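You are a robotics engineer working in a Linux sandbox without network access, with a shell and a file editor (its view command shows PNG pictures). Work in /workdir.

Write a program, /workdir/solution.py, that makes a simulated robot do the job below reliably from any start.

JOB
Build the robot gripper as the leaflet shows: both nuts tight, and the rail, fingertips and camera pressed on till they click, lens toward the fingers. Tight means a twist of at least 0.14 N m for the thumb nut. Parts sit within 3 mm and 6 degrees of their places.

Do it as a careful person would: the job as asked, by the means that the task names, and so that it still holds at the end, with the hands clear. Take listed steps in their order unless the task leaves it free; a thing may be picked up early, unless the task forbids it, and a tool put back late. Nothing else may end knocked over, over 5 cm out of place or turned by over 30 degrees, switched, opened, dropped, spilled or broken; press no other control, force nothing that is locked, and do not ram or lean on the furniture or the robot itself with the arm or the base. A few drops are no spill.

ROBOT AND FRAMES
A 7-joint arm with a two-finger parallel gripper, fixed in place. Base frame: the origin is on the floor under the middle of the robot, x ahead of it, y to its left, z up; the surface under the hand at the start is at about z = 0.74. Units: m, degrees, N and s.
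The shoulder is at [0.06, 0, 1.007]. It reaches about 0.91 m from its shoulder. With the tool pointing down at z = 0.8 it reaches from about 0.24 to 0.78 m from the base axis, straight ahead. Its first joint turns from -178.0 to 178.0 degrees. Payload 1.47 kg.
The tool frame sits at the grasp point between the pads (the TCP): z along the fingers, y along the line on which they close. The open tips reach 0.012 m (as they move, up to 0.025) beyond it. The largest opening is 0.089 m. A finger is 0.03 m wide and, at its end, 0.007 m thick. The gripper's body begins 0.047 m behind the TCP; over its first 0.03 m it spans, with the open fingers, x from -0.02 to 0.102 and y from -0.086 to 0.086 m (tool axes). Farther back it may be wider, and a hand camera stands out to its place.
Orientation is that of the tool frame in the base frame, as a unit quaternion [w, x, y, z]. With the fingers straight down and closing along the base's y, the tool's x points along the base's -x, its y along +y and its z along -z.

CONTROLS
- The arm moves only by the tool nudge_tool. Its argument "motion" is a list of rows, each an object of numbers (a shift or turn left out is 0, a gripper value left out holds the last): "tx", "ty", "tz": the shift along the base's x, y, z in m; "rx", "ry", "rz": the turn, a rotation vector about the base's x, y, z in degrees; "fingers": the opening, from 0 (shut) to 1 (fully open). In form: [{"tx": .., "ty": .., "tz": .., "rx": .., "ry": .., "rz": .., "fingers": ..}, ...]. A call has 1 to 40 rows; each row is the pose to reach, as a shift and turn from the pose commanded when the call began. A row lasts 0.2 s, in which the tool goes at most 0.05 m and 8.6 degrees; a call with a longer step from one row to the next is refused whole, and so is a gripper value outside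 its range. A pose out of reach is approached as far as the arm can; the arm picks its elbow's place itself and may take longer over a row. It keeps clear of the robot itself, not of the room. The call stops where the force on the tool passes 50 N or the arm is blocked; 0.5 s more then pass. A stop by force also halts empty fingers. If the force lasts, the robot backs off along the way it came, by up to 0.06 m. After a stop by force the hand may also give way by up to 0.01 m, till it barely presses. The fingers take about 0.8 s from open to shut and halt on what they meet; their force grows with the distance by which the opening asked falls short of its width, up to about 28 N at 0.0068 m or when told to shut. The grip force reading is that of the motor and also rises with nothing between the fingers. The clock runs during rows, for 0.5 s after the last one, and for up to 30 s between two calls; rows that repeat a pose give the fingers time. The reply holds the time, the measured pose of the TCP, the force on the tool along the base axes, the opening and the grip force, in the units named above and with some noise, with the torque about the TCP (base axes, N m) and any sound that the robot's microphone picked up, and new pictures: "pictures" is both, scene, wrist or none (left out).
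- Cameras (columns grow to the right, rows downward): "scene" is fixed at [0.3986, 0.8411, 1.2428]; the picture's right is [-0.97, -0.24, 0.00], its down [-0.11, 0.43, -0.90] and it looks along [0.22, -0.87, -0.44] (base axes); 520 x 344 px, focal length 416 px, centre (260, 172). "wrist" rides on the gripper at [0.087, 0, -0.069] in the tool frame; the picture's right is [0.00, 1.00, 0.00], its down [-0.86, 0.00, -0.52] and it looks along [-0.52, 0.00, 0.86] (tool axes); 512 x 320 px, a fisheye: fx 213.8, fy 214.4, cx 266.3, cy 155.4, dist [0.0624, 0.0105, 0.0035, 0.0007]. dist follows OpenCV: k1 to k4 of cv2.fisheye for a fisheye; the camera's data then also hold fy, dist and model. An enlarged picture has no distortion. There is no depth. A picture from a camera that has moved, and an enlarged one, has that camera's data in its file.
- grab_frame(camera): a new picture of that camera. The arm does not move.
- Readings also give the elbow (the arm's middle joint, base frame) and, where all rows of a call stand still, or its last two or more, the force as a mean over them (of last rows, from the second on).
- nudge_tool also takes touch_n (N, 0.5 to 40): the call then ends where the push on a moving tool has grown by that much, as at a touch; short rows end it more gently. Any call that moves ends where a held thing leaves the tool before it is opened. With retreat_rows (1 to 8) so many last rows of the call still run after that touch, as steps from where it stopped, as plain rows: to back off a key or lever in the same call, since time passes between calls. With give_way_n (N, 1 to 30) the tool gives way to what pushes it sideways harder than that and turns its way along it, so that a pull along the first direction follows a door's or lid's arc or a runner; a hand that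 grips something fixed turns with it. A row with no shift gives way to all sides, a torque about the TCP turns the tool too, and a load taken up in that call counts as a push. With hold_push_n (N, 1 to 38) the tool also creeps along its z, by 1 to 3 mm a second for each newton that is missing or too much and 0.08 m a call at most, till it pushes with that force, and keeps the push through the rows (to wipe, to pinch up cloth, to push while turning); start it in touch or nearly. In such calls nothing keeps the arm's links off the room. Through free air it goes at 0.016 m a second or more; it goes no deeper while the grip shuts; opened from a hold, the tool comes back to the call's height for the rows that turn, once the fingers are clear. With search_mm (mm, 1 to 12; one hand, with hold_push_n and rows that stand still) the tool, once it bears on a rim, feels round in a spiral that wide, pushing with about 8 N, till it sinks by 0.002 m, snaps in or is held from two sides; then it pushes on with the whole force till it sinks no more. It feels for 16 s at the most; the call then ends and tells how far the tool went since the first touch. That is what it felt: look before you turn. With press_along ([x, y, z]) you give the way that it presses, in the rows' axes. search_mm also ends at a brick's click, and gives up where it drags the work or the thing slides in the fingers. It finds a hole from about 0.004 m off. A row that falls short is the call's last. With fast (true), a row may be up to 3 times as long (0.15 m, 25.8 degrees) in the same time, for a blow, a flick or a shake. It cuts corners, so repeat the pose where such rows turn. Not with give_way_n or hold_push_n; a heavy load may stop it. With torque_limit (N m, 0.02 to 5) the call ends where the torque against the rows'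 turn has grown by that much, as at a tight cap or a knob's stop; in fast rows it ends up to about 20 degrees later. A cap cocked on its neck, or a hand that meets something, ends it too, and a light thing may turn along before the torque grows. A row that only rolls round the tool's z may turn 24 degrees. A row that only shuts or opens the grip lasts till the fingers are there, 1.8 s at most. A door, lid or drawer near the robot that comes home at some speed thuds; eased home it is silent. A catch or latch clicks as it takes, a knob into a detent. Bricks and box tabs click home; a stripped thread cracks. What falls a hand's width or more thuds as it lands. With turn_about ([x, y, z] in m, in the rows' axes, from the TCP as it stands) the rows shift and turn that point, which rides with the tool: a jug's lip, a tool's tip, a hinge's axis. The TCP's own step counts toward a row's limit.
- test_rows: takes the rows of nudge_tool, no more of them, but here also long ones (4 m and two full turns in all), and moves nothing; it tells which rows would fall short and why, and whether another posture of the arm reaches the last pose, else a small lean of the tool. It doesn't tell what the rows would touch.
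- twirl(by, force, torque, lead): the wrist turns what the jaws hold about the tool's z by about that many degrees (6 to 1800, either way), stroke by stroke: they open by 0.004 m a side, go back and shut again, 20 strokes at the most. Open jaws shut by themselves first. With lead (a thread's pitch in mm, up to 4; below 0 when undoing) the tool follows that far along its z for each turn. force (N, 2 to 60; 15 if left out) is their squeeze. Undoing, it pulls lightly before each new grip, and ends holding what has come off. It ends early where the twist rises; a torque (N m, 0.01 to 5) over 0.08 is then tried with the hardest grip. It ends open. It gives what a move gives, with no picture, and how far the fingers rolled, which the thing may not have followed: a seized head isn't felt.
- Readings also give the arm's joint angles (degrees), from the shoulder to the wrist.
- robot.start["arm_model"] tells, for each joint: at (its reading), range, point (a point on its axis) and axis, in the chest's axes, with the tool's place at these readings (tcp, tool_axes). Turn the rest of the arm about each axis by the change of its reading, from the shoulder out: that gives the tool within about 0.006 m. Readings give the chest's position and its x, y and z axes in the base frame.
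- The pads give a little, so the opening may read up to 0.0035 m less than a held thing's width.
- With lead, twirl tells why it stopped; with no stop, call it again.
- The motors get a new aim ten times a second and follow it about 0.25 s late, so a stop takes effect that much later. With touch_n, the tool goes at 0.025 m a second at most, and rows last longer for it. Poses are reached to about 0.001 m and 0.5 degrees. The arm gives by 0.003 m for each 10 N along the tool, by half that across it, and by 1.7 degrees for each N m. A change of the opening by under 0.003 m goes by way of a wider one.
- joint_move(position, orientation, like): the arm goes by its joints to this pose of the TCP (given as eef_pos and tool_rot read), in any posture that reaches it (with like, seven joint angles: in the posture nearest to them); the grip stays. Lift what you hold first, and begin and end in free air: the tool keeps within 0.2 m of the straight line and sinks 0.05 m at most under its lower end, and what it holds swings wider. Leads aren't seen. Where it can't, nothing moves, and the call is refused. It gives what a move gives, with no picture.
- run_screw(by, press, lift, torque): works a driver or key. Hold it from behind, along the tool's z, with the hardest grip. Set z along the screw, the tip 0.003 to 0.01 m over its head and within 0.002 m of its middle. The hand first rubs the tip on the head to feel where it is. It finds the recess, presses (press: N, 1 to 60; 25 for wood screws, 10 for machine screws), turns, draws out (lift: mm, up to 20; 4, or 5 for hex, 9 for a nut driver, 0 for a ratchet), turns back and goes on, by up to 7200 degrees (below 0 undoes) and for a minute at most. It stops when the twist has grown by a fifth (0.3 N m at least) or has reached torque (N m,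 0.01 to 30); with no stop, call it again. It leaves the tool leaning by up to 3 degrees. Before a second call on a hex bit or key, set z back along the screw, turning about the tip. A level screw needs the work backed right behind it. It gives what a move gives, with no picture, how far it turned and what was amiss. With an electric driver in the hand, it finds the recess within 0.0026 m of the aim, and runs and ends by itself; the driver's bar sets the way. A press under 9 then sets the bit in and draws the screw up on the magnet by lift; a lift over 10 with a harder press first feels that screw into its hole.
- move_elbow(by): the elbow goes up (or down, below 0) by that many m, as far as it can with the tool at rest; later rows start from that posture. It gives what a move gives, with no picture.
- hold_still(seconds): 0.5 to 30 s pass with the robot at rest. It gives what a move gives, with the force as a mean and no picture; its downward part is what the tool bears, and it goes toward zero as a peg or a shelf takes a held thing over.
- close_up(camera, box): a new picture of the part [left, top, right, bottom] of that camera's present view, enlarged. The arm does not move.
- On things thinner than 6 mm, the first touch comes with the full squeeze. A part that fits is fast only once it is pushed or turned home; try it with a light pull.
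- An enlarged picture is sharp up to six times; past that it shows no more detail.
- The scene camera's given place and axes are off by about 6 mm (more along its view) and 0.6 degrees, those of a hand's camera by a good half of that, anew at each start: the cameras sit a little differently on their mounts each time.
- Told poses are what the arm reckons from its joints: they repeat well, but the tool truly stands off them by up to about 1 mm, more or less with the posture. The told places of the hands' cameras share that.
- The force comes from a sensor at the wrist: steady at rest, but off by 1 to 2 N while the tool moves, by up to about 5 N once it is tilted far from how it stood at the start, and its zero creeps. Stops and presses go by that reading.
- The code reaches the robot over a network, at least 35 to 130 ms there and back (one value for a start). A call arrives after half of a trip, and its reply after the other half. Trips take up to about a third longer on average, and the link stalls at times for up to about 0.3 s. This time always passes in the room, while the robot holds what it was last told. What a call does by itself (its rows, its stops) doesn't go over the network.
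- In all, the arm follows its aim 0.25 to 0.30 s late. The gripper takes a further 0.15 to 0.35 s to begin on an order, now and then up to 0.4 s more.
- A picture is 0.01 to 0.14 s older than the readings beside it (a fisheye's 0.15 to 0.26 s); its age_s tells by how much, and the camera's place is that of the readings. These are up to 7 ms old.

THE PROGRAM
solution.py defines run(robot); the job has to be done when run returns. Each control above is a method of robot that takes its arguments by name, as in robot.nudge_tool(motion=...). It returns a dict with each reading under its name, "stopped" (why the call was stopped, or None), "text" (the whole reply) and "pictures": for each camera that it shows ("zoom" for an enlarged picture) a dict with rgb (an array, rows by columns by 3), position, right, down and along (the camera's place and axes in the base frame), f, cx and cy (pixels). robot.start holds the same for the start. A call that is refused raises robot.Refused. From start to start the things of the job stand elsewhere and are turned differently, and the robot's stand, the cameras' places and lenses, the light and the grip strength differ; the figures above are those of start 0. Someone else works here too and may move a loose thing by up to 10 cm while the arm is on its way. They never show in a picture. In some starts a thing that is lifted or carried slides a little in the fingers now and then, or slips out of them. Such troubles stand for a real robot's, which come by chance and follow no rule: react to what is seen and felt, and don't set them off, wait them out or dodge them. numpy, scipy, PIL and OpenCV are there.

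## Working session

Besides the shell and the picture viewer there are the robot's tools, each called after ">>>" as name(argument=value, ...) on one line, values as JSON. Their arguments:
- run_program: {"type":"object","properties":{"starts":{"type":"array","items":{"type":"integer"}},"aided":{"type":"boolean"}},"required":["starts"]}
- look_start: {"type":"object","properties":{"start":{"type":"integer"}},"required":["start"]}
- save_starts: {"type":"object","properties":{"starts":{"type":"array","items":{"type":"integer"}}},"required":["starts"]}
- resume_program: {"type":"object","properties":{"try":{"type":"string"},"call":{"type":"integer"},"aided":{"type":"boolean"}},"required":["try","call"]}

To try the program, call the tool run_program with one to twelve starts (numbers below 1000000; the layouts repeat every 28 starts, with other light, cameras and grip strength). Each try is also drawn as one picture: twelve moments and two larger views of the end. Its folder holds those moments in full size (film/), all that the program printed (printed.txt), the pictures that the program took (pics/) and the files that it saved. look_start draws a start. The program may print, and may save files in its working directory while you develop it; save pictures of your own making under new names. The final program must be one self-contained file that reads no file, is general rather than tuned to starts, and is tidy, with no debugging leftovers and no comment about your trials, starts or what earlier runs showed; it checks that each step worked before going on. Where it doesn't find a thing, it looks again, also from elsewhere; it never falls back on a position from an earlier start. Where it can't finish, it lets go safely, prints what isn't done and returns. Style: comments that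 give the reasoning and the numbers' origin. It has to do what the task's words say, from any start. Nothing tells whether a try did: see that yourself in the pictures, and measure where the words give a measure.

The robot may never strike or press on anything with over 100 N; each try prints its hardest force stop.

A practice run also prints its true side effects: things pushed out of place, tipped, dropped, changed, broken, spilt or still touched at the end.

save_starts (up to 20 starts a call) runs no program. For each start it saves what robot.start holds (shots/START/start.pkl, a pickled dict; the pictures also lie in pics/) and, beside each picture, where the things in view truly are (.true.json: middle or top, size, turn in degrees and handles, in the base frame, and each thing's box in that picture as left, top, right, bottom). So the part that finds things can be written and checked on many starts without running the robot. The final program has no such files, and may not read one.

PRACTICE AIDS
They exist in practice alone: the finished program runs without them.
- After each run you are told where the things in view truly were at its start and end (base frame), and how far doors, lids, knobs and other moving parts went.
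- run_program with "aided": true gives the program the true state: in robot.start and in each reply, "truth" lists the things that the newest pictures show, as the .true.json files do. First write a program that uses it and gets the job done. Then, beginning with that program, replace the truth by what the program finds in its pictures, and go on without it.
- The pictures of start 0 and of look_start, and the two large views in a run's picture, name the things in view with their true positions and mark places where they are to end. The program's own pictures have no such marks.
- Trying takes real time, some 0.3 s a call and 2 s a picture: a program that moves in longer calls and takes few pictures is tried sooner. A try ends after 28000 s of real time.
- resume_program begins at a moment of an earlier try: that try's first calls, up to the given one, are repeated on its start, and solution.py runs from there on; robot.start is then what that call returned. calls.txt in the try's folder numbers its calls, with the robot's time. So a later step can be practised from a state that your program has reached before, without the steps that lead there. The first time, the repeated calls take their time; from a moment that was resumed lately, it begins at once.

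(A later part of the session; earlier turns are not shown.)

>>> run_program(starts=[84,85,86,88,89,90,91,92,95,100,102,104])

```text
start 84: the program ran to its end; ended at 897 s after 326 calls; force stops 0; side effects: none; picture: runs/023_start84/film.png
truly, at the start (base frame, m): mounting foot middle [0.646, 0.016, 0.755], turned 0.0 degrees; palm housing middle [0.336, 0.1, 0.758], turned 27.0 degrees; servo motor middle [0.467, 0.319, 0.767], turned -43.0 degrees; servo crank middle [0.861, 0.309, 0.75], turned 68.0 degrees; finger slider middle [0.506, -0.119, 0.754], turned -147.0 degrees; drive link middle [0.405, -0.04, 0.744], turned -173.0 degrees; gripper finger middle [0.463, -0.214, 0.75], turned 6.0 degrees; finger slider middle [0.595, -0.236, 0.754], turned -161.0 degrees; drive link middle [0.646, -0.155, 0.744], turned 18.0 degrees; gripper finger middle [0.552, -0.368, 0.75], turned 140.0 degrees; camera post middle [0.733, -0.236, 0.791], turned -95.0 degrees; thumb nut middle [0.567, -0.083, 0.747], turned -2.0 degrees; thumb nut middle [0.452, 0.045, 0.747], turned -164.0 degrees; slide rail middle [0.665, 0.202, 0.748], turned -51.0 degrees; rubber fingertip middle [0.627, -0.37, 0.756], turned 49.0 degrees; rubber fingertip middle [0.719, -0.384, 0.756], turned -53.0 degrees
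truly, at the end (base frame, m): mounting foot middle [0.646, 0.016, 0.755], turned 0.0 degrees; palm housing middle [0.647, 0.032, 0.774], turned 0.0 degrees; servo motor middle [0.647, 0.016, 0.789], turned 0.0 degrees; servo crank middle [0.648, 0.016, 0.813], turned -180.0 degrees; finger slider middle [0.587, 0.017, 0.816], turned 180.0 degrees; drive link middle [0.67, 0.029, 0.816], turned 167.0 degrees; gripper finger middle [0.711, 0.015, 0.854], turned 0.0 degrees; finger slider middle [0.708, 0.016, 0.816], turned 0.0 degrees; drive link middle [0.626, 0.003, 0.816], turned -14.0 degrees; gripper finger middle [0.584, 0.017, 0.854], turned 180.0 degrees; camera post middle [0.647, 0.069, 0.809], turned 0.0 degrees; thumb nut middle [0.708, 0.017, 0.769], turned -9.0 degrees; thumb nut middle [0.584, 0.016, 0.769], turned 172.0 degrees; slide rail middle [0.647, 0.016, 0.8], turned 0.0 degrees; rubber fingertip middle [0.703, 0.015, 0.894], turned 1.0 degrees; rubber fingertip middle [0.593, 0.017, 0.894], turned 0.0 degrees
At the second nut: the nut left the fingers.
At the crank: the arm fell short of its goal.
The gripper is built.

start 85: the program ran to its end; ended at 940 s after 328 calls; force stops 0; side effects: none; picture: runs/023_start85/film.png
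truly, at the start (base frame, m): mounting foot middle [0.438, 0.243, 0.755], turned -174.0 degrees; palm housing middle [0.498, 0.46, 0.758], turned 9.0 degrees; servo motor middle [0.671, 0.255, 0.767], turned 150.0 degrees; servo crank middle [0.641, 0.369, 0.75], turned 143.0 degrees; finger slider middle [0.583, 0.29, 0.754], turned -148.0 degrees; drive link middle [0.519, 0.091, 0.744], turned -48.0 degrees; gripper finger middle [0.638, 0.11, 0.75], turned -146.0 degrees; finger slider middle [0.541, -0.096, 0.754], turned -59.0 degrees; drive link middle [0.738, 0.229, 0.744], turned 14.0 degrees; gripper finger middle [0.607, -0.003, 0.75], turned 62.0 degrees; camera post middle [0.742, -0.06, 0.791], turned -90.0 degrees; thumb nut middle [0.587, 0.559, 0.747], turned 172.0 degrees; thumb nut middle [0.568, 0.194, 0.747], turned -135.0 degrees; slide rail middle [0.736, 0.389, 0.748], turned -97.0 degrees; rubber fingertip middle [0.369, 0.0, 0.756], turned -137.0 degrees; rubber fingertip middle [0.857, -0.06, 0.756], turned -70.0 degrees
truly, at the end (base frame, m): mounting foot middle [0.438, 0.243, 0.755], turned -174.0 degrees; palm housing middle [0.437, 0.258, 0.774], turned 5.0 degrees; servo motor middle [0.438, 0.242, 0.789], turned -175.0 degrees; servo crank middle [0.438, 0.242, 0.813], turned -174.0 degrees; finger slider middle [0.379, 0.238, 0.816], turned -174.0 degrees; drive link middle [0.459, 0.258, 0.816], turned -6.0 degrees; gripper finger middle [0.502, 0.249, 0.854], turned 5.0 degrees; finger slider middle [0.499, 0.249, 0.816], turned 5.0 degrees; drive link middle [0.418, 0.228, 0.816], turned -9.0 degrees; gripper finger middle [0.376, 0.237, 0.854], turned -174.0 degrees; camera post middle [0.433, 0.295, 0.809], turned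 5.0 degrees; thumb nut middle [0.376, 0.237, 0.769], turned 154.0 degrees; thumb nut middle [0.499, 0.249, 0.769], turned -147.0 degrees; slide rail middle [0.438, 0.243, 0.8], turned -175.0 degrees; rubber fingertip middle [0.493, 0.248, 0.894], turned -175.0 degrees; rubber fingertip middle [0.384, 0.238, 0.894], turned 6.0 degrees
At the first fingertip: the fingertip is not where it was.
The gripper is built.

start 86: the program ran to its end; ended at 1021 s after 363 calls; force stops 0; side effects: none; picture: runs/023_start86/film.png
truly, at the start (base frame, m): mounting foot middle [0.606, 0.104, 0.755], turned -92.0 degrees; palm housing middle [0.551, 0.345, 0.758], turned -86.0 degrees; servo motor middle [0.708, 0.244, 0.767], turned -69.0 degrees; servo crank middle [0.628, 0.454, 0.75], turned 82.0 degrees; finger slider middle [0.58, -0.079, 0.754], turned 102.0 degrees; drive link middle [0.723, 0.175, 0.744], turned 177.0 degrees; gripper finger middle [0.466, 0.143, 0.75], turned 2.0 degrees; finger slider middle [0.635, -0.203, 0.754], turned -93.0 degrees; drive link middle [0.581, -0.254, 0.744], turned 77.0 degrees; gripper finger middle [0.462, -0.125, 0.75], turned -86.0 degrees; camera post middle [0.738, -0.121, 0.791], turned -91.0 degrees; thumb nut middle [0.491, 0.225, 0.747], turned 154.0 degrees; thumb nut middle [0.65, 0.228, 0.747], turned -169.0 degrees; slide rail middle [0.792, 0.343, 0.748], turned -173.0 degrees; rubber fingertip middle [0.463, -0.185, 0.756], turned 175.0 degrees; rubber fingertip middle [0.735, -0.215, 0.756], turned -23.0 degrees
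truly, at the end (base frame, m): mounting foot middle [0.606, 0.104, 0.755], turned -92.0 degrees; palm housing middle [0.621, 0.104, 0.774], turned -92.0 degrees; servo motor middle [0.606, 0.105, 0.789], turned -92.0 degrees; servo crank middle [0.606, 0.105, 0.813], turned -93.0 degrees; finger slider middle [0.604, 0.043, 0.816], turned -93.0 degrees; drive link middle [0.595, 0.127, 0.816], turned 74.0 degrees; gripper finger middle [0.604, 0.039, 0.854], turned -93.0 degrees; finger slider middle [0.609, 0.165, 0.816], turned 88.0 degrees; drive link middle [0.619, 0.081, 0.816], turned -103.0 degrees; gripper finger middle [0.61, 0.168, 0.854], turned 88.0 degrees; camera post middle [0.659, 0.102, 0.809], turned -92.0 degrees; thumb nut middle [0.604, 0.042, 0.769], turned 107.0 degrees; thumb nut middle [0.608, 0.166, 0.769], turned 167.0 degrees; slide rail middle [0.606, 0.104, 0.8], turned -92.0 degrees; rubber fingertip middle [0.604, 0.048, 0.894], turned -93.0 degrees; rubber fingertip middle [0.609, 0.159, 0.894], turned 88.0 degrees
At the servo: the servo left the fingers.
At the crank: there is no free way for the hand.
At the crank: there is no free way for the hand.
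At the second finger: the fingers did not close on the finger.
At the second finger: the finger is not where it was.
At the second finger: the finger left the fingers.
The gripper is built.

start 88: the program ran to its end; ended at 1133 s after 426 calls; force stops 0; side effects: none; picture: runs/023_start88/film.png
truly, at the start (base frame, m): mounting foot middle [0.672, 0.034, 0.755], turned -92.0 degrees; palm housing middle [0.595, 0.399, 0.758], turned -23.0 degrees; servo motor middle [0.851, 0.379, 0.767], turned 141.0 degrees; servo crank middle [0.486, 0.279, 0.75], turned -153.0 degrees; finger slider middle [0.565, 0.057, 0.754], turned -33.0 degrees; drive link middle [0.538, -0.071, 0.744], turned 157.0 degrees; gripper finger middle [0.687, -0.245, 0.75], turned -5.0 degrees; finger slider middle [0.628, -0.331, 0.754], turned 72.0 degrees; drive link middle [0.52, 0.127, 0.744], turned -26.0 degrees; gripper finger middle [0.453, -0.185, 0.75], turned -154.0 degrees; camera post middle [0.812, -0.198, 0.791], turned -91.0 degrees; thumb nut middle [0.583, 0.214, 0.747], turned 27.0 degrees; thumb nut middle [0.805, 0.051, 0.747], turned -8.0 degrees; slide rail middle [0.718, 0.201, 0.748], turned 162.0 degrees; rubber fingertip middle [0.504, -0.315, 0.756], turned -170.0 degrees; rubber fingertip middle [0.621, -0.259, 0.756], turned 122.0 degrees
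truly, at the end (base frame, m): mounting foot middle [0.672, 0.034, 0.755], turned -92.0 degrees; palm housing middle [0.687, 0.035, 0.774], turned -92.0 degrees; servo motor middle [0.672, 0.035, 0.789], turned 88.0 degrees; servo crank middle [0.671, 0.035, 0.813], turned 88.0 degrees; finger slider middle [0.669, -0.026, 0.816], turned -92.0 degrees; drive link middle [0.683, 0.012, 0.816], turned -105.0 degrees; gripper finger middle [0.674, 0.099, 0.854], turned 87.0 degrees; finger slider middle [0.674, 0.096, 0.816], turned 87.0 degrees; drive link middle [0.66, 0.058, 0.816], turned 75.0 degrees; gripper finger middle [0.669, -0.03, 0.854], turned -92.0 degrees; thumb nut middle [0.674, 0.096, 0.769], turned 133.0 degrees; thumb nut middle [0.67, -0.028, 0.769], turned -57.0 degrees; slide rail middle [0.672, 0.035, 0.8], turned -92.0 degrees; rubber fingertip middle [0.67, -0.021, 0.894], turned -94.0 degrees; rubber fingertip middle [0.674, 0.09, 0.894], turned 87.0 degrees; wrist camera middle [0.73, 0.033, 0.859], turned -92.0 degrees
At the first nut: the nut left the fingers.
At the first nut: the nut slid in the fingers.
While setting a part down: the nut left the fingers.
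At the second nut: the nut is not where it was.
At the rail: the rail is not where it was.
At the first slider: the slider left the fingers.
The gripper is built.

start 89: the program ran to its end; ended at 827 s after 275 calls; force stops 0; side effects: none; picture: runs/023_start89/film.png
truly, at the start (base frame, m): mounting foot middle [0.397, 0.084, 0.755], turned -47.0 degrees; palm housing middle [0.47, 0.294, 0.758], turned -161.0 degrees; servo motor middle [0.672, 0.375, 0.767], turned -62.0 degrees; servo crank middle [0.582, 0.44, 0.75], turned 11.0 degrees; finger slider middle [0.57, 0.128, 0.754], turned -73.0 degrees; drive link middle [0.373, -0.104, 0.744], turned 82.0 degrees; gripper finger middle [0.695, -0.005, 0.75], turned -112.0 degrees; finger slider middle [0.563, -0.388, 0.754], turned -15.0 degrees; drive link middle [0.55, -0.083, 0.744], turned -126.0 degrees; gripper finger middle [0.462, -0.338, 0.75], turned -121.0 degrees; camera post middle [0.691, -0.264, 0.791], turned -104.0 degrees; thumb nut middle [0.589, -0.009, 0.747], turned 95.0 degrees; thumb nut middle [0.569, -0.164, 0.747], turned -11.0 degrees; slide rail middle [0.714, 0.156, 0.748], turned -90.0 degrees; rubber fingertip middle [0.681, -0.346, 0.756], turned 111.0 degrees; rubber fingertip middle [0.521, -0.163, 0.756], turned -65.0 degrees
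truly, at the end (base frame, m): mounting foot middle [0.397, 0.084, 0.755], turned -47.0 degrees; palm housing middle [0.408, 0.095, 0.774], turned -47.0 degrees; servo motor middle [0.398, 0.084, 0.789], turned -47.0 degrees; servo crank middle [0.398, 0.084, 0.813], turned -47.0 degrees; finger slider middle [0.357, 0.13, 0.816], turned 132.0 degrees; drive link middle [0.373, 0.092, 0.816], turned 120.0 degrees; gripper finger middle [0.44, 0.036, 0.854], turned -49.0 degrees; finger slider middle [0.438, 0.039, 0.816], turned -49.0 degrees; drive link middle [0.422, 0.076, 0.816], turned 119.0 degrees; gripper finger middle [0.354, 0.132, 0.854], turned 132.0 degrees; camera post middle [0.436, 0.12, 0.809], turned -47.0 degrees; thumb nut middle [0.355, 0.129, 0.769], turned 8.0 degrees; slide rail middle [0.397, 0.084, 0.8], turned 132.0 degrees; rubber fingertip middle [0.36, 0.126, 0.894], turned 131.0 degrees; rubber fingertip middle [0.434, 0.043, 0.894], turned -49.0 degrees; wrist camera middle [0.44, 0.124, 0.859], turned -47.0 degrees
The gripper is built.

start 90: the program ran to its end; ended at 1545 s after 566 calls; force stops 0; side effects: none; picture: runs/023_start90/film.png
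truly, at the start (base frame, m): mounting foot middle [0.371, 0.365, 0.755], turned 6.0 degrees; palm housing middle [0.241, 0.52, 0.758], turned -173.0 degrees; servo motor middle [0.276, 0.805, 0.767], turned 30.0 degrees; servo crank middle [0.324, 0.621, 0.75], turned 49.0 degrees; finger slider middle [0.474, 0.588, 0.754], turned 19.0 degrees; drive link middle [0.555, 0.457, 0.744], turned 147.0 degrees; gripper finger middle [0.631, 0.365, 0.75], turned -158.0 degrees; finger slider middle [0.538, 0.223, 0.754], turned 61.0 degrees; drive link middle [0.485, 0.524, 0.744], turned 43.0 degrees; gripper finger middle [0.718, 0.074, 0.75], turned -49.0 degrees; camera post middle [0.744, 0.407, 0.791], turned -49.0 degrees; thumb nut middle [0.298, 0.7, 0.747], turned -6.0 degrees; thumb nut middle [0.55, 0.396, 0.747], turned -22.0 degrees; slide rail middle [0.423, 0.729, 0.748], turned -38.0 degrees; rubber fingertip middle [0.597, 0.304, 0.756], turned -55.0 degrees; rubber fingertip middle [0.5, 0.452, 0.756], turned -23.0 degrees
truly, at the end (base frame, m): mounting foot middle [0.37, 0.364, 0.755], turned 5.0 degrees; palm housing middle [0.369, 0.38, 0.774], turned 5.0 degrees; servo motor middle [0.371, 0.364, 0.789], turned 5.0 degrees; servo crank middle [0.371, 0.364, 0.813], turned 6.0 degrees; finger slider middle [0.311, 0.359, 0.816], turned -174.0 degrees; drive link middle [0.35, 0.35, 0.816], turned 172.0 degrees; gripper finger middle [0.308, 0.359, 0.854], turned -174.0 degrees; finger slider middle [0.431, 0.37, 0.816], turned 5.0 degrees; drive link middle [0.391, 0.379, 0.816], turned -7.0 degrees; gripper finger middle [0.435, 0.37, 0.854], turned 5.0 degrees; camera post middle [0.366, 0.417, 0.809], turned 5.0 degrees; thumb nut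 middle [0.309, 0.358, 0.769], turned -50.0 degrees; slide rail middle [0.371, 0.364, 0.8], turned -175.0 degrees; rubber fingertip middle [0.426, 0.369, 0.894], turned 5.0 degrees; rubber fingertip middle [0.316, 0.36, 0.894], turned 4.0 degrees; wrist camera middle [0.365, 0.422, 0.859], turned 6.0 degrees
At the second nut: the nut left the fingers.
At the servo: the servo left the fingers.
At the servo: the servo left the fingers.
At the crank: the crank is not where it was.
At the second slider: the fingers did not close on the slider.
At the second slider: the slider is not where it was.
At the post: the post lies otherwise than it seemed.
At the post: the post met something where it was to be set down.
At the post: the post is not where it was.
The gripper is built.

start 91: the program ran to its end; ended at 874 s after 327 calls; force stops 0; side effects: none; picture: runs/023_start91/film.png
truly, at the start (base frame, m): mounting foot middle [0.584, -0.05, 0.755], turned -84.0 degrees; palm housing middle [0.539, 0.146, 0.758], turned 1.0 degrees; servo motor middle [0.739, 0.257, 0.767], turned 142.0 degrees; servo crank middle [0.621, 0.299, 0.75], turned 108.0 degrees; finger slider middle [0.582, -0.197, 0.754], turned -171.0 degrees; drive link middle [0.39, -0.347, 0.744], turned 52.0 degrees; gripper finger middle [0.571, -0.393, 0.75], turned -72.0 degrees; finger slider middle [0.56, -0.318, 0.754], turned 60.0 degrees; drive link middle [0.815, -0.395, 0.744], turned -170.0 degrees; gripper finger middle [0.421, -0.212, 0.75], turned -46.0 degrees; camera post middle [0.721, -0.296, 0.791], turned -95.0 degrees; thumb nut middle [0.561, 0.068, 0.747], turned -1.0 degrees; thumb nut middle [0.448, 0.319, 0.747], turned -78.0 degrees; slide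 rail middle [0.717, 0.094, 0.748], turned -101.0 degrees; rubber fingertip middle [0.381, -0.287, 0.756], turned 1.0 degrees; rubber fingertip middle [0.462, -0.439, 0.756], turned -133.0 degrees
truly, at the end (base frame, m): mounting foot middle [0.584, -0.05, 0.755], turned -84.0 degrees; palm housing middle [0.599, -0.047, 0.774], turned -84.0 degrees; servo motor middle [0.584, -0.049, 0.789], turned 96.0 degrees; servo crank middle [0.584, -0.049, 0.813], turned 96.0 degrees; finger slider middle [0.578, 0.012, 0.816], turned 96.0 degrees; drive link middle [0.6, -0.07, 0.816], turned 85.0 degrees; gripper finger middle [0.592, -0.113, 0.854], turned -84.0 degrees; finger slider middle [0.591, -0.11, 0.816], turned -84.0 degrees; drive link middle [0.568, -0.027, 0.816], turned -96.0 degrees; gripper finger middle [0.577, 0.015, 0.854], turned 96.0 degrees; camera post middle [0.636, -0.043, 0.809], turned -84.0 degrees; thumb nut middle [0.578, 0.012, 0.769], turned -147.0 degrees; slide rail middle [0.584, -0.049, 0.8], turned 96.0 degrees; rubber fingertip middle [0.578, 0.006, 0.894], turned 94.0 degrees; rubber fingertip middle [0.591, -0.104, 0.895], turned -85.0 degrees; wrist camera middle [0.642, -0.043, 0.859], turned -84.0 degrees
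At the second link: the arm fell short of its goal.
At the second fingertip: the fingertip is not where it was.
The gripper is built.

start 92: the program ran to its end; ended at 1297 s after 451 calls; force stops 0; side effects: none; picture: runs/023_start92/film.png
truly, at the start (base frame, m): mounting foot middle [0.575, 0.105, 0.755], turned -90.0 degrees; palm housing middle [0.553, 0.403, 0.758], turned 79.0 degrees; servo motor middle [0.518, 0.269, 0.767], turned 5.0 degrees; servo crank middle [0.646, 0.292, 0.75], turned -138.0 degrees; finger slider middle [0.701, -0.306, 0.754], turned -158.0 degrees; drive link middle [0.543, -0.196, 0.744], turned -12.0 degrees; gripper finger middle [0.68, 0.062, 0.75], turned 150.0 degrees; finger slider middle [0.469, -0.163, 0.754], turned 170.0 degrees; drive link middle [0.424, -0.03, 0.744], turned -53.0 degrees; gripper finger middle [0.416, 0.062, 0.75], turned -38.0 degrees; camera post middle [0.732, -0.174, 0.791], turned -90.0 degrees; thumb nut middle [0.625, -0.038, 0.747], turned 99.0 degrees; thumb nut middle [0.749, 0.048, 0.747], turned -104.0 degrees; slide rail middle [0.749, 0.313, 0.748], turned -87.0 degrees; rubber fingertip middle [0.726, 0.172, 0.756], turned -105.0 degrees; rubber fingertip middle [0.539, -0.028, 0.756], turned 162.0 degrees
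truly, at the end (base frame, m): mounting foot middle [0.575, 0.105, 0.755], turned -90.0 degrees; palm housing middle [0.59, 0.105, 0.774], turned -89.0 degrees; servo motor middle [0.575, 0.105, 0.789], turned -89.0 degrees; servo crank middle [0.575, 0.106, 0.813], turned -90.0 degrees; finger slider middle [0.574, 0.165, 0.816], turned 91.0 degrees; drive link middle [0.594, 0.129, 0.815], turned -95.0 degrees; gripper finger middle [0.573, 0.17, 0.854], turned 91.0 degrees; finger slider middle [0.575, 0.045, 0.816], turned -89.0 degrees; drive link middle [0.567, 0.127, 0.816], turned 65.0 degrees; gripper finger middle [0.576, 0.042, 0.854], turned -89.0 degrees; camera post middle [0.732, -0.174, 0.791], turned -90.0 degrees; thumb nut middle [0.575, 0.043, 0.769], turned 91.0 degrees; thumb nut middle [0.575, 0.167, 0.769], turned -178.0 degrees; slide rail middle [0.575, 0.105, 0.8], turned -89.0 degrees; rubber fingertip middle [0.575, 0.051, 0.894], turned -90.0 degrees; rubber fingertip middle [0.42, 0.12, 0.752], turned -161.0 degrees
At the second fingertip: the fingertip left the fingers.
At the second fingertip: the work is not where it was.
While setting a part down: the fingertip left the fingers.
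At the second fingertip: not to be seen in place: first link, second link.
At the first link: there is no way to take the link.
At the first link: there is no way to take the link.
At the first link: there is no way to take the link.
At the first link: there is no way to take the link.
At the first link: there is no way to take the link.
At the first link: there is no way to take the link.
At the first link: there is no way to take the link.
At the first link: there is no way to take the link.
At the first link: there is no way to take the link.
At the first link: there is no way to take the link.
At the first link: the link left the fingers.
At the first link: the fingers did not close on the link.
Not done: first link, second link, second fingertip, post, camera, the last look.

start 95: the program ran to its end; ended at 859 s after 322 calls; force stops 0; side effects: none; picture: runs/023_start95/film.png
truly, at the start (base frame, m): mounting foot middle [0.533, 0.001, 0.755], turned -20.0 degrees; palm housing middle [0.489, 0.385, 0.758], turned -35.0 degrees; servo motor middle [0.537, 0.149, 0.767], turned 61.0 degrees; servo crank middle [0.636, 0.433, 0.75], turned 90.0 degrees; finger slider middle [0.695, 0.055, 0.754], turned -117.0 degrees; drive link middle [0.834, -0.316, 0.744], turned 130.0 degrees; gripper finger middle [0.591, -0.142, 0.75], turned -40.0 degrees; finger slider middle [0.645, -0.263, 0.754], turned 167.0 degrees; drive link middle [0.693, -0.061, 0.744], turned 27.0 degrees; gripper finger middle [0.62, -0.384, 0.75], turned 136.0 degrees; camera post middle [0.751, -0.292, 0.791], turned -91.0 degrees; thumb nut middle [0.834, 0.273, 0.747], turned -133.0 degrees; thumb nut middle [0.563, 0.267, 0.747], turned 104.0 degrees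; slide rail middle [0.691, 0.198, 0.748], turned -90.0 degrees; rubber fingertip middle [0.448, -0.173, 0.756], turned -85.0 degrees; rubber fingertip middle [0.678, -0.175, 0.756], turned -138.0 degrees
truly, at the end (base frame, m): mounting foot middle [0.532, 0.001, 0.755], turned -21.0 degrees; palm housing middle [0.538, 0.015, 0.774], turned -20.0 degrees; servo motor middle [0.533, 0.001, 0.789], turned -20.0 degrees; servo crank middle [0.532, 0.0, 0.813], turned 161.0 degrees; finger slider middle [0.591, -0.019, 0.816], turned -19.0 degrees; drive link middle [0.507, -0.004, 0.816], turned 147.0 degrees; gripper finger middle [0.594, -0.02, 0.854], turned -19.0 degrees; finger slider middle [0.476, 0.021, 0.816], turned 160.0 degrees; drive link middle [0.558, 0.005, 0.816], turned -31.0 degrees; gripper finger middle [0.473, 0.022, 0.854], turned 160.0 degrees; camera post middle [0.551, 0.05, 0.809], turned -20.0 degrees; thumb nut middle [0.474, 0.023, 0.769], turned 172.0 degrees; slide rail middle [0.532, 0.001, 0.8], turned 161.0 degrees; rubber fingertip middle [0.481, 0.019, 0.894], turned -20.0 degrees; rubber fingertip middle [0.585, -0.017, 0.894], turned 160.0 degrees; wrist camera middle [0.553, 0.055, 0.859], turned -20.0 degrees
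The gripper is built.

start 100: the program ran to its end; ended at 978 s after 334 calls; force stops 0; side effects: none; picture: runs/023_start100/film.png
truly, at the start (base frame, m): mounting foot middle [0.62, -0.158, 0.755], turned -95.0 degrees; palm housing middle [0.388, 0.06, 0.758], turned 33.0 degrees; servo motor middle [0.676, 0.298, 0.767], turned 39.0 degrees; servo crank middle [0.594, 0.244, 0.75], turned 121.0 degrees; finger slider middle [0.64, -0.488, 0.754], turned 14.0 degrees; drive link middle [0.48, -0.223, 0.744], turned 145.0 degrees; gripper finger middle [0.404, -0.083, 0.75], turned 59.0 degrees; finger slider middle [0.5, -0.365, 0.754], turned 150.0 degrees; drive link middle [0.585, -0.353, 0.744], turned -44.0 degrees; gripper finger middle [0.623, -0.563, 0.75], turned -111.0 degrees; camera post middle [0.756, -0.344, 0.791], turned -90.0 degrees; thumb nut middle [0.395, 0.219, 0.747], turned 139.0 degrees; thumb nut middle [0.662, 0.195, 0.747], turned -68.0 degrees; slide rail middle [0.631, 0.049, 0.748], turned 91.0 degrees; rubber fingertip middle [0.653, -0.297, 0.756], turned -99.0 degrees; rubber fingertip middle [0.715, -0.053, 0.756], turned -120.0 degrees
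truly, at the end (base frame, m): mounting foot middle [0.62, -0.158, 0.755], turned -95.0 degrees; palm housing middle [0.635, -0.159, 0.774], turned -95.0 degrees; servo motor middle [0.621, -0.158, 0.789], turned 85.0 degrees; servo crank middle [0.62, -0.158, 0.813], turned 85.0 degrees; finger slider middle [0.626, -0.097, 0.816], turned 86.0 degrees; drive link middle [0.631, -0.182, 0.816], turned 72.0 degrees; gripper finger middle [0.626, -0.094, 0.854], turned 86.0 degrees; finger slider middle [0.615, -0.219, 0.816], turned -95.0 degrees; drive link middle [0.61, -0.135, 0.816], turned 72.0 degrees; gripper finger middle [0.615, -0.222, 0.854], turned -95.0 degrees; camera post middle [0.672, -0.163, 0.809], turned -95.0 degrees; thumb nut middle [0.625, -0.096, 0.769], turned 85.0 degrees; thumb nut middle [0.615, -0.22, 0.769], turned -110.0 degrees; slide rail middle [0.62, -0.158, 0.8], turned -95.0 degrees; rubber fingertip middle [0.625, -0.103, 0.894], turned -94.0 degrees; rubber fingertip middle [0.615, -0.213, 0.894], turned -97.0 degrees
At the first fingertip: the fingers did not close on the fingertip.
At the first fingertip: the fingertip is not where it was.
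The gripper is built.

start 102: the program ran to its end; ended at 927 s after 325 calls; force stops 0; side effects: none; picture: runs/023_start102/film.png
truly, at the start (base frame, m): mounting foot middle [0.473, -0.09, 0.755], turned 139.0 degrees; palm housing middle [0.535, 0.227, 0.758], turned -129.0 degrees; servo motor middle [0.836, 0.227, 0.767], turned 30.0 degrees; servo crank middle [0.513, 0.397, 0.75], turned -78.0 degrees; finger slider middle [0.422, -0.377, 0.754], turned -135.0 degrees; drive link middle [0.409, -0.291, 0.744], turned 99.0 degrees; gripper finger middle [0.69, -0.287, 0.75], turned 180.0 degrees; finger slider middle [0.624, -0.156, 0.754], turned 170.0 degrees; drive link middle [0.628, -0.425, 0.744], turned -178.0 degrees; gripper finger middle [0.739, -0.406, 0.75], turned -119.0 degrees; camera post middle [0.792, -0.31, 0.791], turned -90.0 degrees; thumb nut middle [0.644, 0.286, 0.747], turned -131.0 degrees; thumb nut middle [0.644, 0.151, 0.747], turned -160.0 degrees; slide rail middle [0.728, 0.072, 0.748], turned -77.0 degrees; rubber fingertip middle [0.63, -0.243, 0.756], turned -36.0 degrees; rubber fingertip middle [0.632, -0.094, 0.756], turned 84.0 degrees
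truly, at the end (base frame, m): mounting foot middle [0.473, -0.09, 0.755], turned 139.0 degrees; palm housing middle [0.482, -0.079, 0.774], turned -41.0 degrees; servo motor middle [0.472, -0.09, 0.789], turned -40.0 degrees; servo crank middle [0.472, -0.09, 0.813], turned -40.0 degrees; finger slider middle [0.519, -0.129, 0.816], turned -41.0 degrees; drive link middle [0.497, -0.095, 0.816], turned 128.0 degrees; gripper finger middle [0.521, -0.131, 0.854], turned -41.0 degrees; finger slider middle [0.426, -0.051, 0.816], turned 140.0 degrees; drive link middle [0.446, -0.086, 0.816], turned 127.0 degrees; gripper finger middle [0.423, -0.049, 0.854], turned 140.0 degrees; camera post middle [0.506, -0.051, 0.809], turned -41.0 degrees; thumb nut middle [0.426, -0.049, 0.769], turned 166.0 degrees; slide rail middle [0.472, -0.09, 0.8], turned -40.0 degrees; rubber fingertip middle [0.515, -0.126, 0.894], turned -41.0 degrees; rubber fingertip middle [0.43, -0.055, 0.894], turned 139.0 degrees; wrist camera middle [0.51, -0.046, 0.859], turned -41.0 degrees
At the housing: the housing left the fingers.
At the first nut: the nut left the fingers.
At the second link: the link left the fingers.
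The gripper is built.

start 104: the program ran to its end; ended at 1384 s after 506 calls; force stops 0; side effects: none; picture: runs/023_start104/film.png
truly, at the start (base frame, m): mounting foot middle [0.526, -0.001, 0.755], turned 85.0 degrees; palm housing middle [0.689, 0.208, 0.758], turned 124.0 degrees; servo motor middle [0.533, 0.266, 0.767], turned -154.0 degrees; servo crank middle [0.53, 0.147, 0.75], turned 161.0 degrees; finger slider middle [0.782, 0.051, 0.754], turned 114.0 degrees; drive link middle [0.671, 0.056, 0.744], turned -27.0 degrees; gripper finger middle [0.614, -0.336, 0.75], turned 5.0 degrees; finger slider middle [0.491, -0.304, 0.754], turned -19.0 degrees; drive link middle [0.857, -0.101, 0.744], turned -153.0 degrees; gripper finger middle [0.697, -0.055, 0.75], turned -2.0 degrees; camera post middle [0.832, -0.33, 0.791], turned -78.0 degrees; thumb nut middle [0.721, 0.429, 0.747], turned 44.0 degrees; thumb nut middle [0.662, 0.328, 0.747], turned 67.0 degrees; slide rail middle [0.854, 0.19, 0.748], turned -96.0 degrees; rubber fingertip middle [0.642, -0.206, 0.756], turned 102.0 degrees; rubber fingertip middle [0.463, -0.128, 0.756], turned -175.0 degrees
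truly, at the end (base frame, m): mounting foot middle [0.526, -0.001, 0.755], turned 85.0 degrees; palm housing middle [0.541, -0.002, 0.774], turned -96.0 degrees; servo motor middle [0.526, -0.001, 0.789], turned 84.0 degrees; servo crank middle [0.527, -0.001, 0.813], turned 85.0 degrees; finger slider middle [0.532, 0.06, 0.816], turned 84.0 degrees; drive link middle [0.537, -0.024, 0.816], turned 72.0 degrees; gripper finger middle [0.532, 0.063, 0.854], turned 84.0 degrees; finger slider middle [0.52, -0.062, 0.816], turned -96.0 degrees; drive link middle [0.515, 0.022, 0.816], turned -107.0 degrees; gripper finger middle [0.52, -0.065, 0.854], turned -96.0 degrees; camera post middle [0.578, -0.006, 0.809], turned -96.0 degrees; thumb nut middle [0.532, 0.061, 0.769], turned -28.0 degrees; thumb nut middle [0.52, -0.063, 0.769], turned 6.0 degrees; slide rail middle [0.526, -0.001, 0.8], turned -95.0 degrees; rubber fingertip middle [0.521, -0.056, 0.894], turned 82.0 degrees; rubber fingertip middle [0.531, 0.054, 0.894], turned -96.0 degrees
At the housing: the housing does not go in.
At the servo: the servo is not where it was.
At the post: as the post is held, the hand has no room at its seat.
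At the post: the post is not where it was.
The gripper is built.
```

```bash
cd /workdir && wc -l src/*.py && cat mk.sh && ls runs | tail -30
```

```text
   203 src/a_geom.py
   172 src/b_parts.py
   185 src/c_view.py
    78 src/d_hand.py
   198 src/e_arm.py
    67 src/f_table.py
   201 src/g_find.py
   142 src/g_tumbled.py
   131 src/h_room.py
   183 src/i_grasp.py
   317 src/j_scene.py
   316 src/k_plan.py
    63 src/l_steps.py
   146 src/m_work.py
   152 src/n_work.py
   287 src/o_build.py
  2841 total
#!/bin/bash
# mk.sh [RESUME state path] [UNTIL] [extra dev file]: traced dev build.   ./mk.sh final : the plain program
cd /workdir
if [ "$1" = final ]; then cat src/*.py > solution.py
else (cat src/*.py; echo "RESUME='${1:+/workdir/$1}'; UNTIL=${2:-99}"; [ -n "$3" ] && cat dev/$3; cat dev/trace.py) > solution.py; fi
python -m py_compile solution.py && rm -rf __pycache__
020_start20
020_start21
020_start24
020_start25
020_start6
021_start25
022_start59
022_start65
022_start66
022_start68
022_start69
022_start70
022_start71
022_start73
022_start75
022_start77
022_start78
022_start83
023_start100
023_start102
023_start104
023_start84
023_start85
023_start86
023_start88
023_start89
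023_start90
023_start91
023_start92
023_start95
```

```bash
cd /workdir && grep -n '^==\|^!!' runs/023_start92/trace.txt | head -100; cat runs/023_start92/printed.txt | head -60
```

```text
12:== housing  try 0 (call 20) cpu 8
36:== first nut  try 0 (call 33) cpu 16
69:== second nut  try 0 (call 51) cpu 20
108:== servo  try 0 (call 72) cpu 22
132:== rail  try 0 (call 85) cpu 25
146:== rail  try 1 (call 95) cpu 27
172:== crank  try 0 (call 109) cpu 29
196:== first slider  try 0 (call 122) cpu 30
220:== second slider  try 0 (call 135) cpu 32
244:== first link  try 0 (call 148) cpu 33
271:== second link  try 0 (call 162) cpu 35
297:== first finger  try 0 (call 175) cpu 35
315:== first finger  try 1 (call 187) cpu 38
354:== second finger  try 0 (call 208) cpu 42
368:== second finger  try 1 (call 218) cpu 43
400:== first fingertip  try 0 (call 232) cpu 45
444:== second fingertip  try 0 (call 246) cpu 50
453:!! At the second fingertip: the fingertip left the fingers. (call 252)
486:== second fingertip  try 1 (call 271) cpu 66
503:== second fingertip  try 2 (call 284) cpu 68
518:== second fingertip  try 3 (call 295) cpu 69
554:!! At the second fingertip: the work is not where it was. (call 301)
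558:!! While setting a part down: the fingertip left the fingers. (call 302)
677:!! At the second fingertip: not to be seen in place: first link, second link. (call 320)
711:== first link  try 1 (call 347) cpu 95
728:== first link  try 2 (call 359) cpu 102
744:== first link  try 3 (call 370) cpu 117
746:!! At the first link: there is no way to take the link. (call 370)
762:== first link  try 4 (call 372) cpu 126
764:!! At the first link: there is no way to take the link. (call 372)
781:== first link  try 5 (call 375) cpu 139
783:!! At the first link: there is no way to take the link. (call 375)
801:== first link  try 6 (call 378) cpu 149
803:!! At the first link: there is no way to take the link. (call 378)
820:== first link  try 7 (call 381) cpu 161
822:!! At the first link: there is no way to take the link. (call 381)
839:== first link  try 8 (call 384) cpu 170
841:!! At the first link: there is no way to take the link. (call 384)
858:== first link  try 9 (call 387) cpu 182
860:!! At the first link: there is no way to take the link. (call 387)
877:== first link  try 10 (call 390) cpu 190
879:!! At the first link: there is no way to take the link. (call 390)
897:== first link  try 11 (call 393) cpu 200
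899:!! At the first link: there is no way to take the link. (call 393)
916:== first link  try 12 (call 396) cpu 208
918:!! At the first link: there is no way to take the link. (call 396)
934:== first link  try 13 (call 399) cpu 221
967:== first link  try 14 (call 422) cpu 235
976:!! At the first link: the link left the fingers. (call 428)
1021:== first link  try 15 (call 444) cpu 255
1030:!! At the first link: the fingers did not close on the link. (call 450)
1033:!! Not done: first link, second link, second fingertip, post, camera, the last look. (call 451)
At the second fingertip: the fingertip left the fingers.
At the second fingertip: the work is not where it was.
While setting a part down: the fingertip left the fingers.
At the second fingertip: not to be seen in place: first link, second link.
At the first link: there is no way to take the link.
At the first link: there is no way to take the link.
At the first link: there is no way to take the link.
At the first link: there is no way to take the link.
At the first link: there is no way to take the link.
At the first link: there is no way to take the link.
At the first link: there is no way to take the link.
At the first link: there is no way to take the link.
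At the first link: there is no way to take the link.
At the first link: there is no way to take the link.
At the first link: the link left the fingers.
At the first link: the fingers did not close on the link.
Not done: first link, second link, second fingertip, post, camera, the last look.
```

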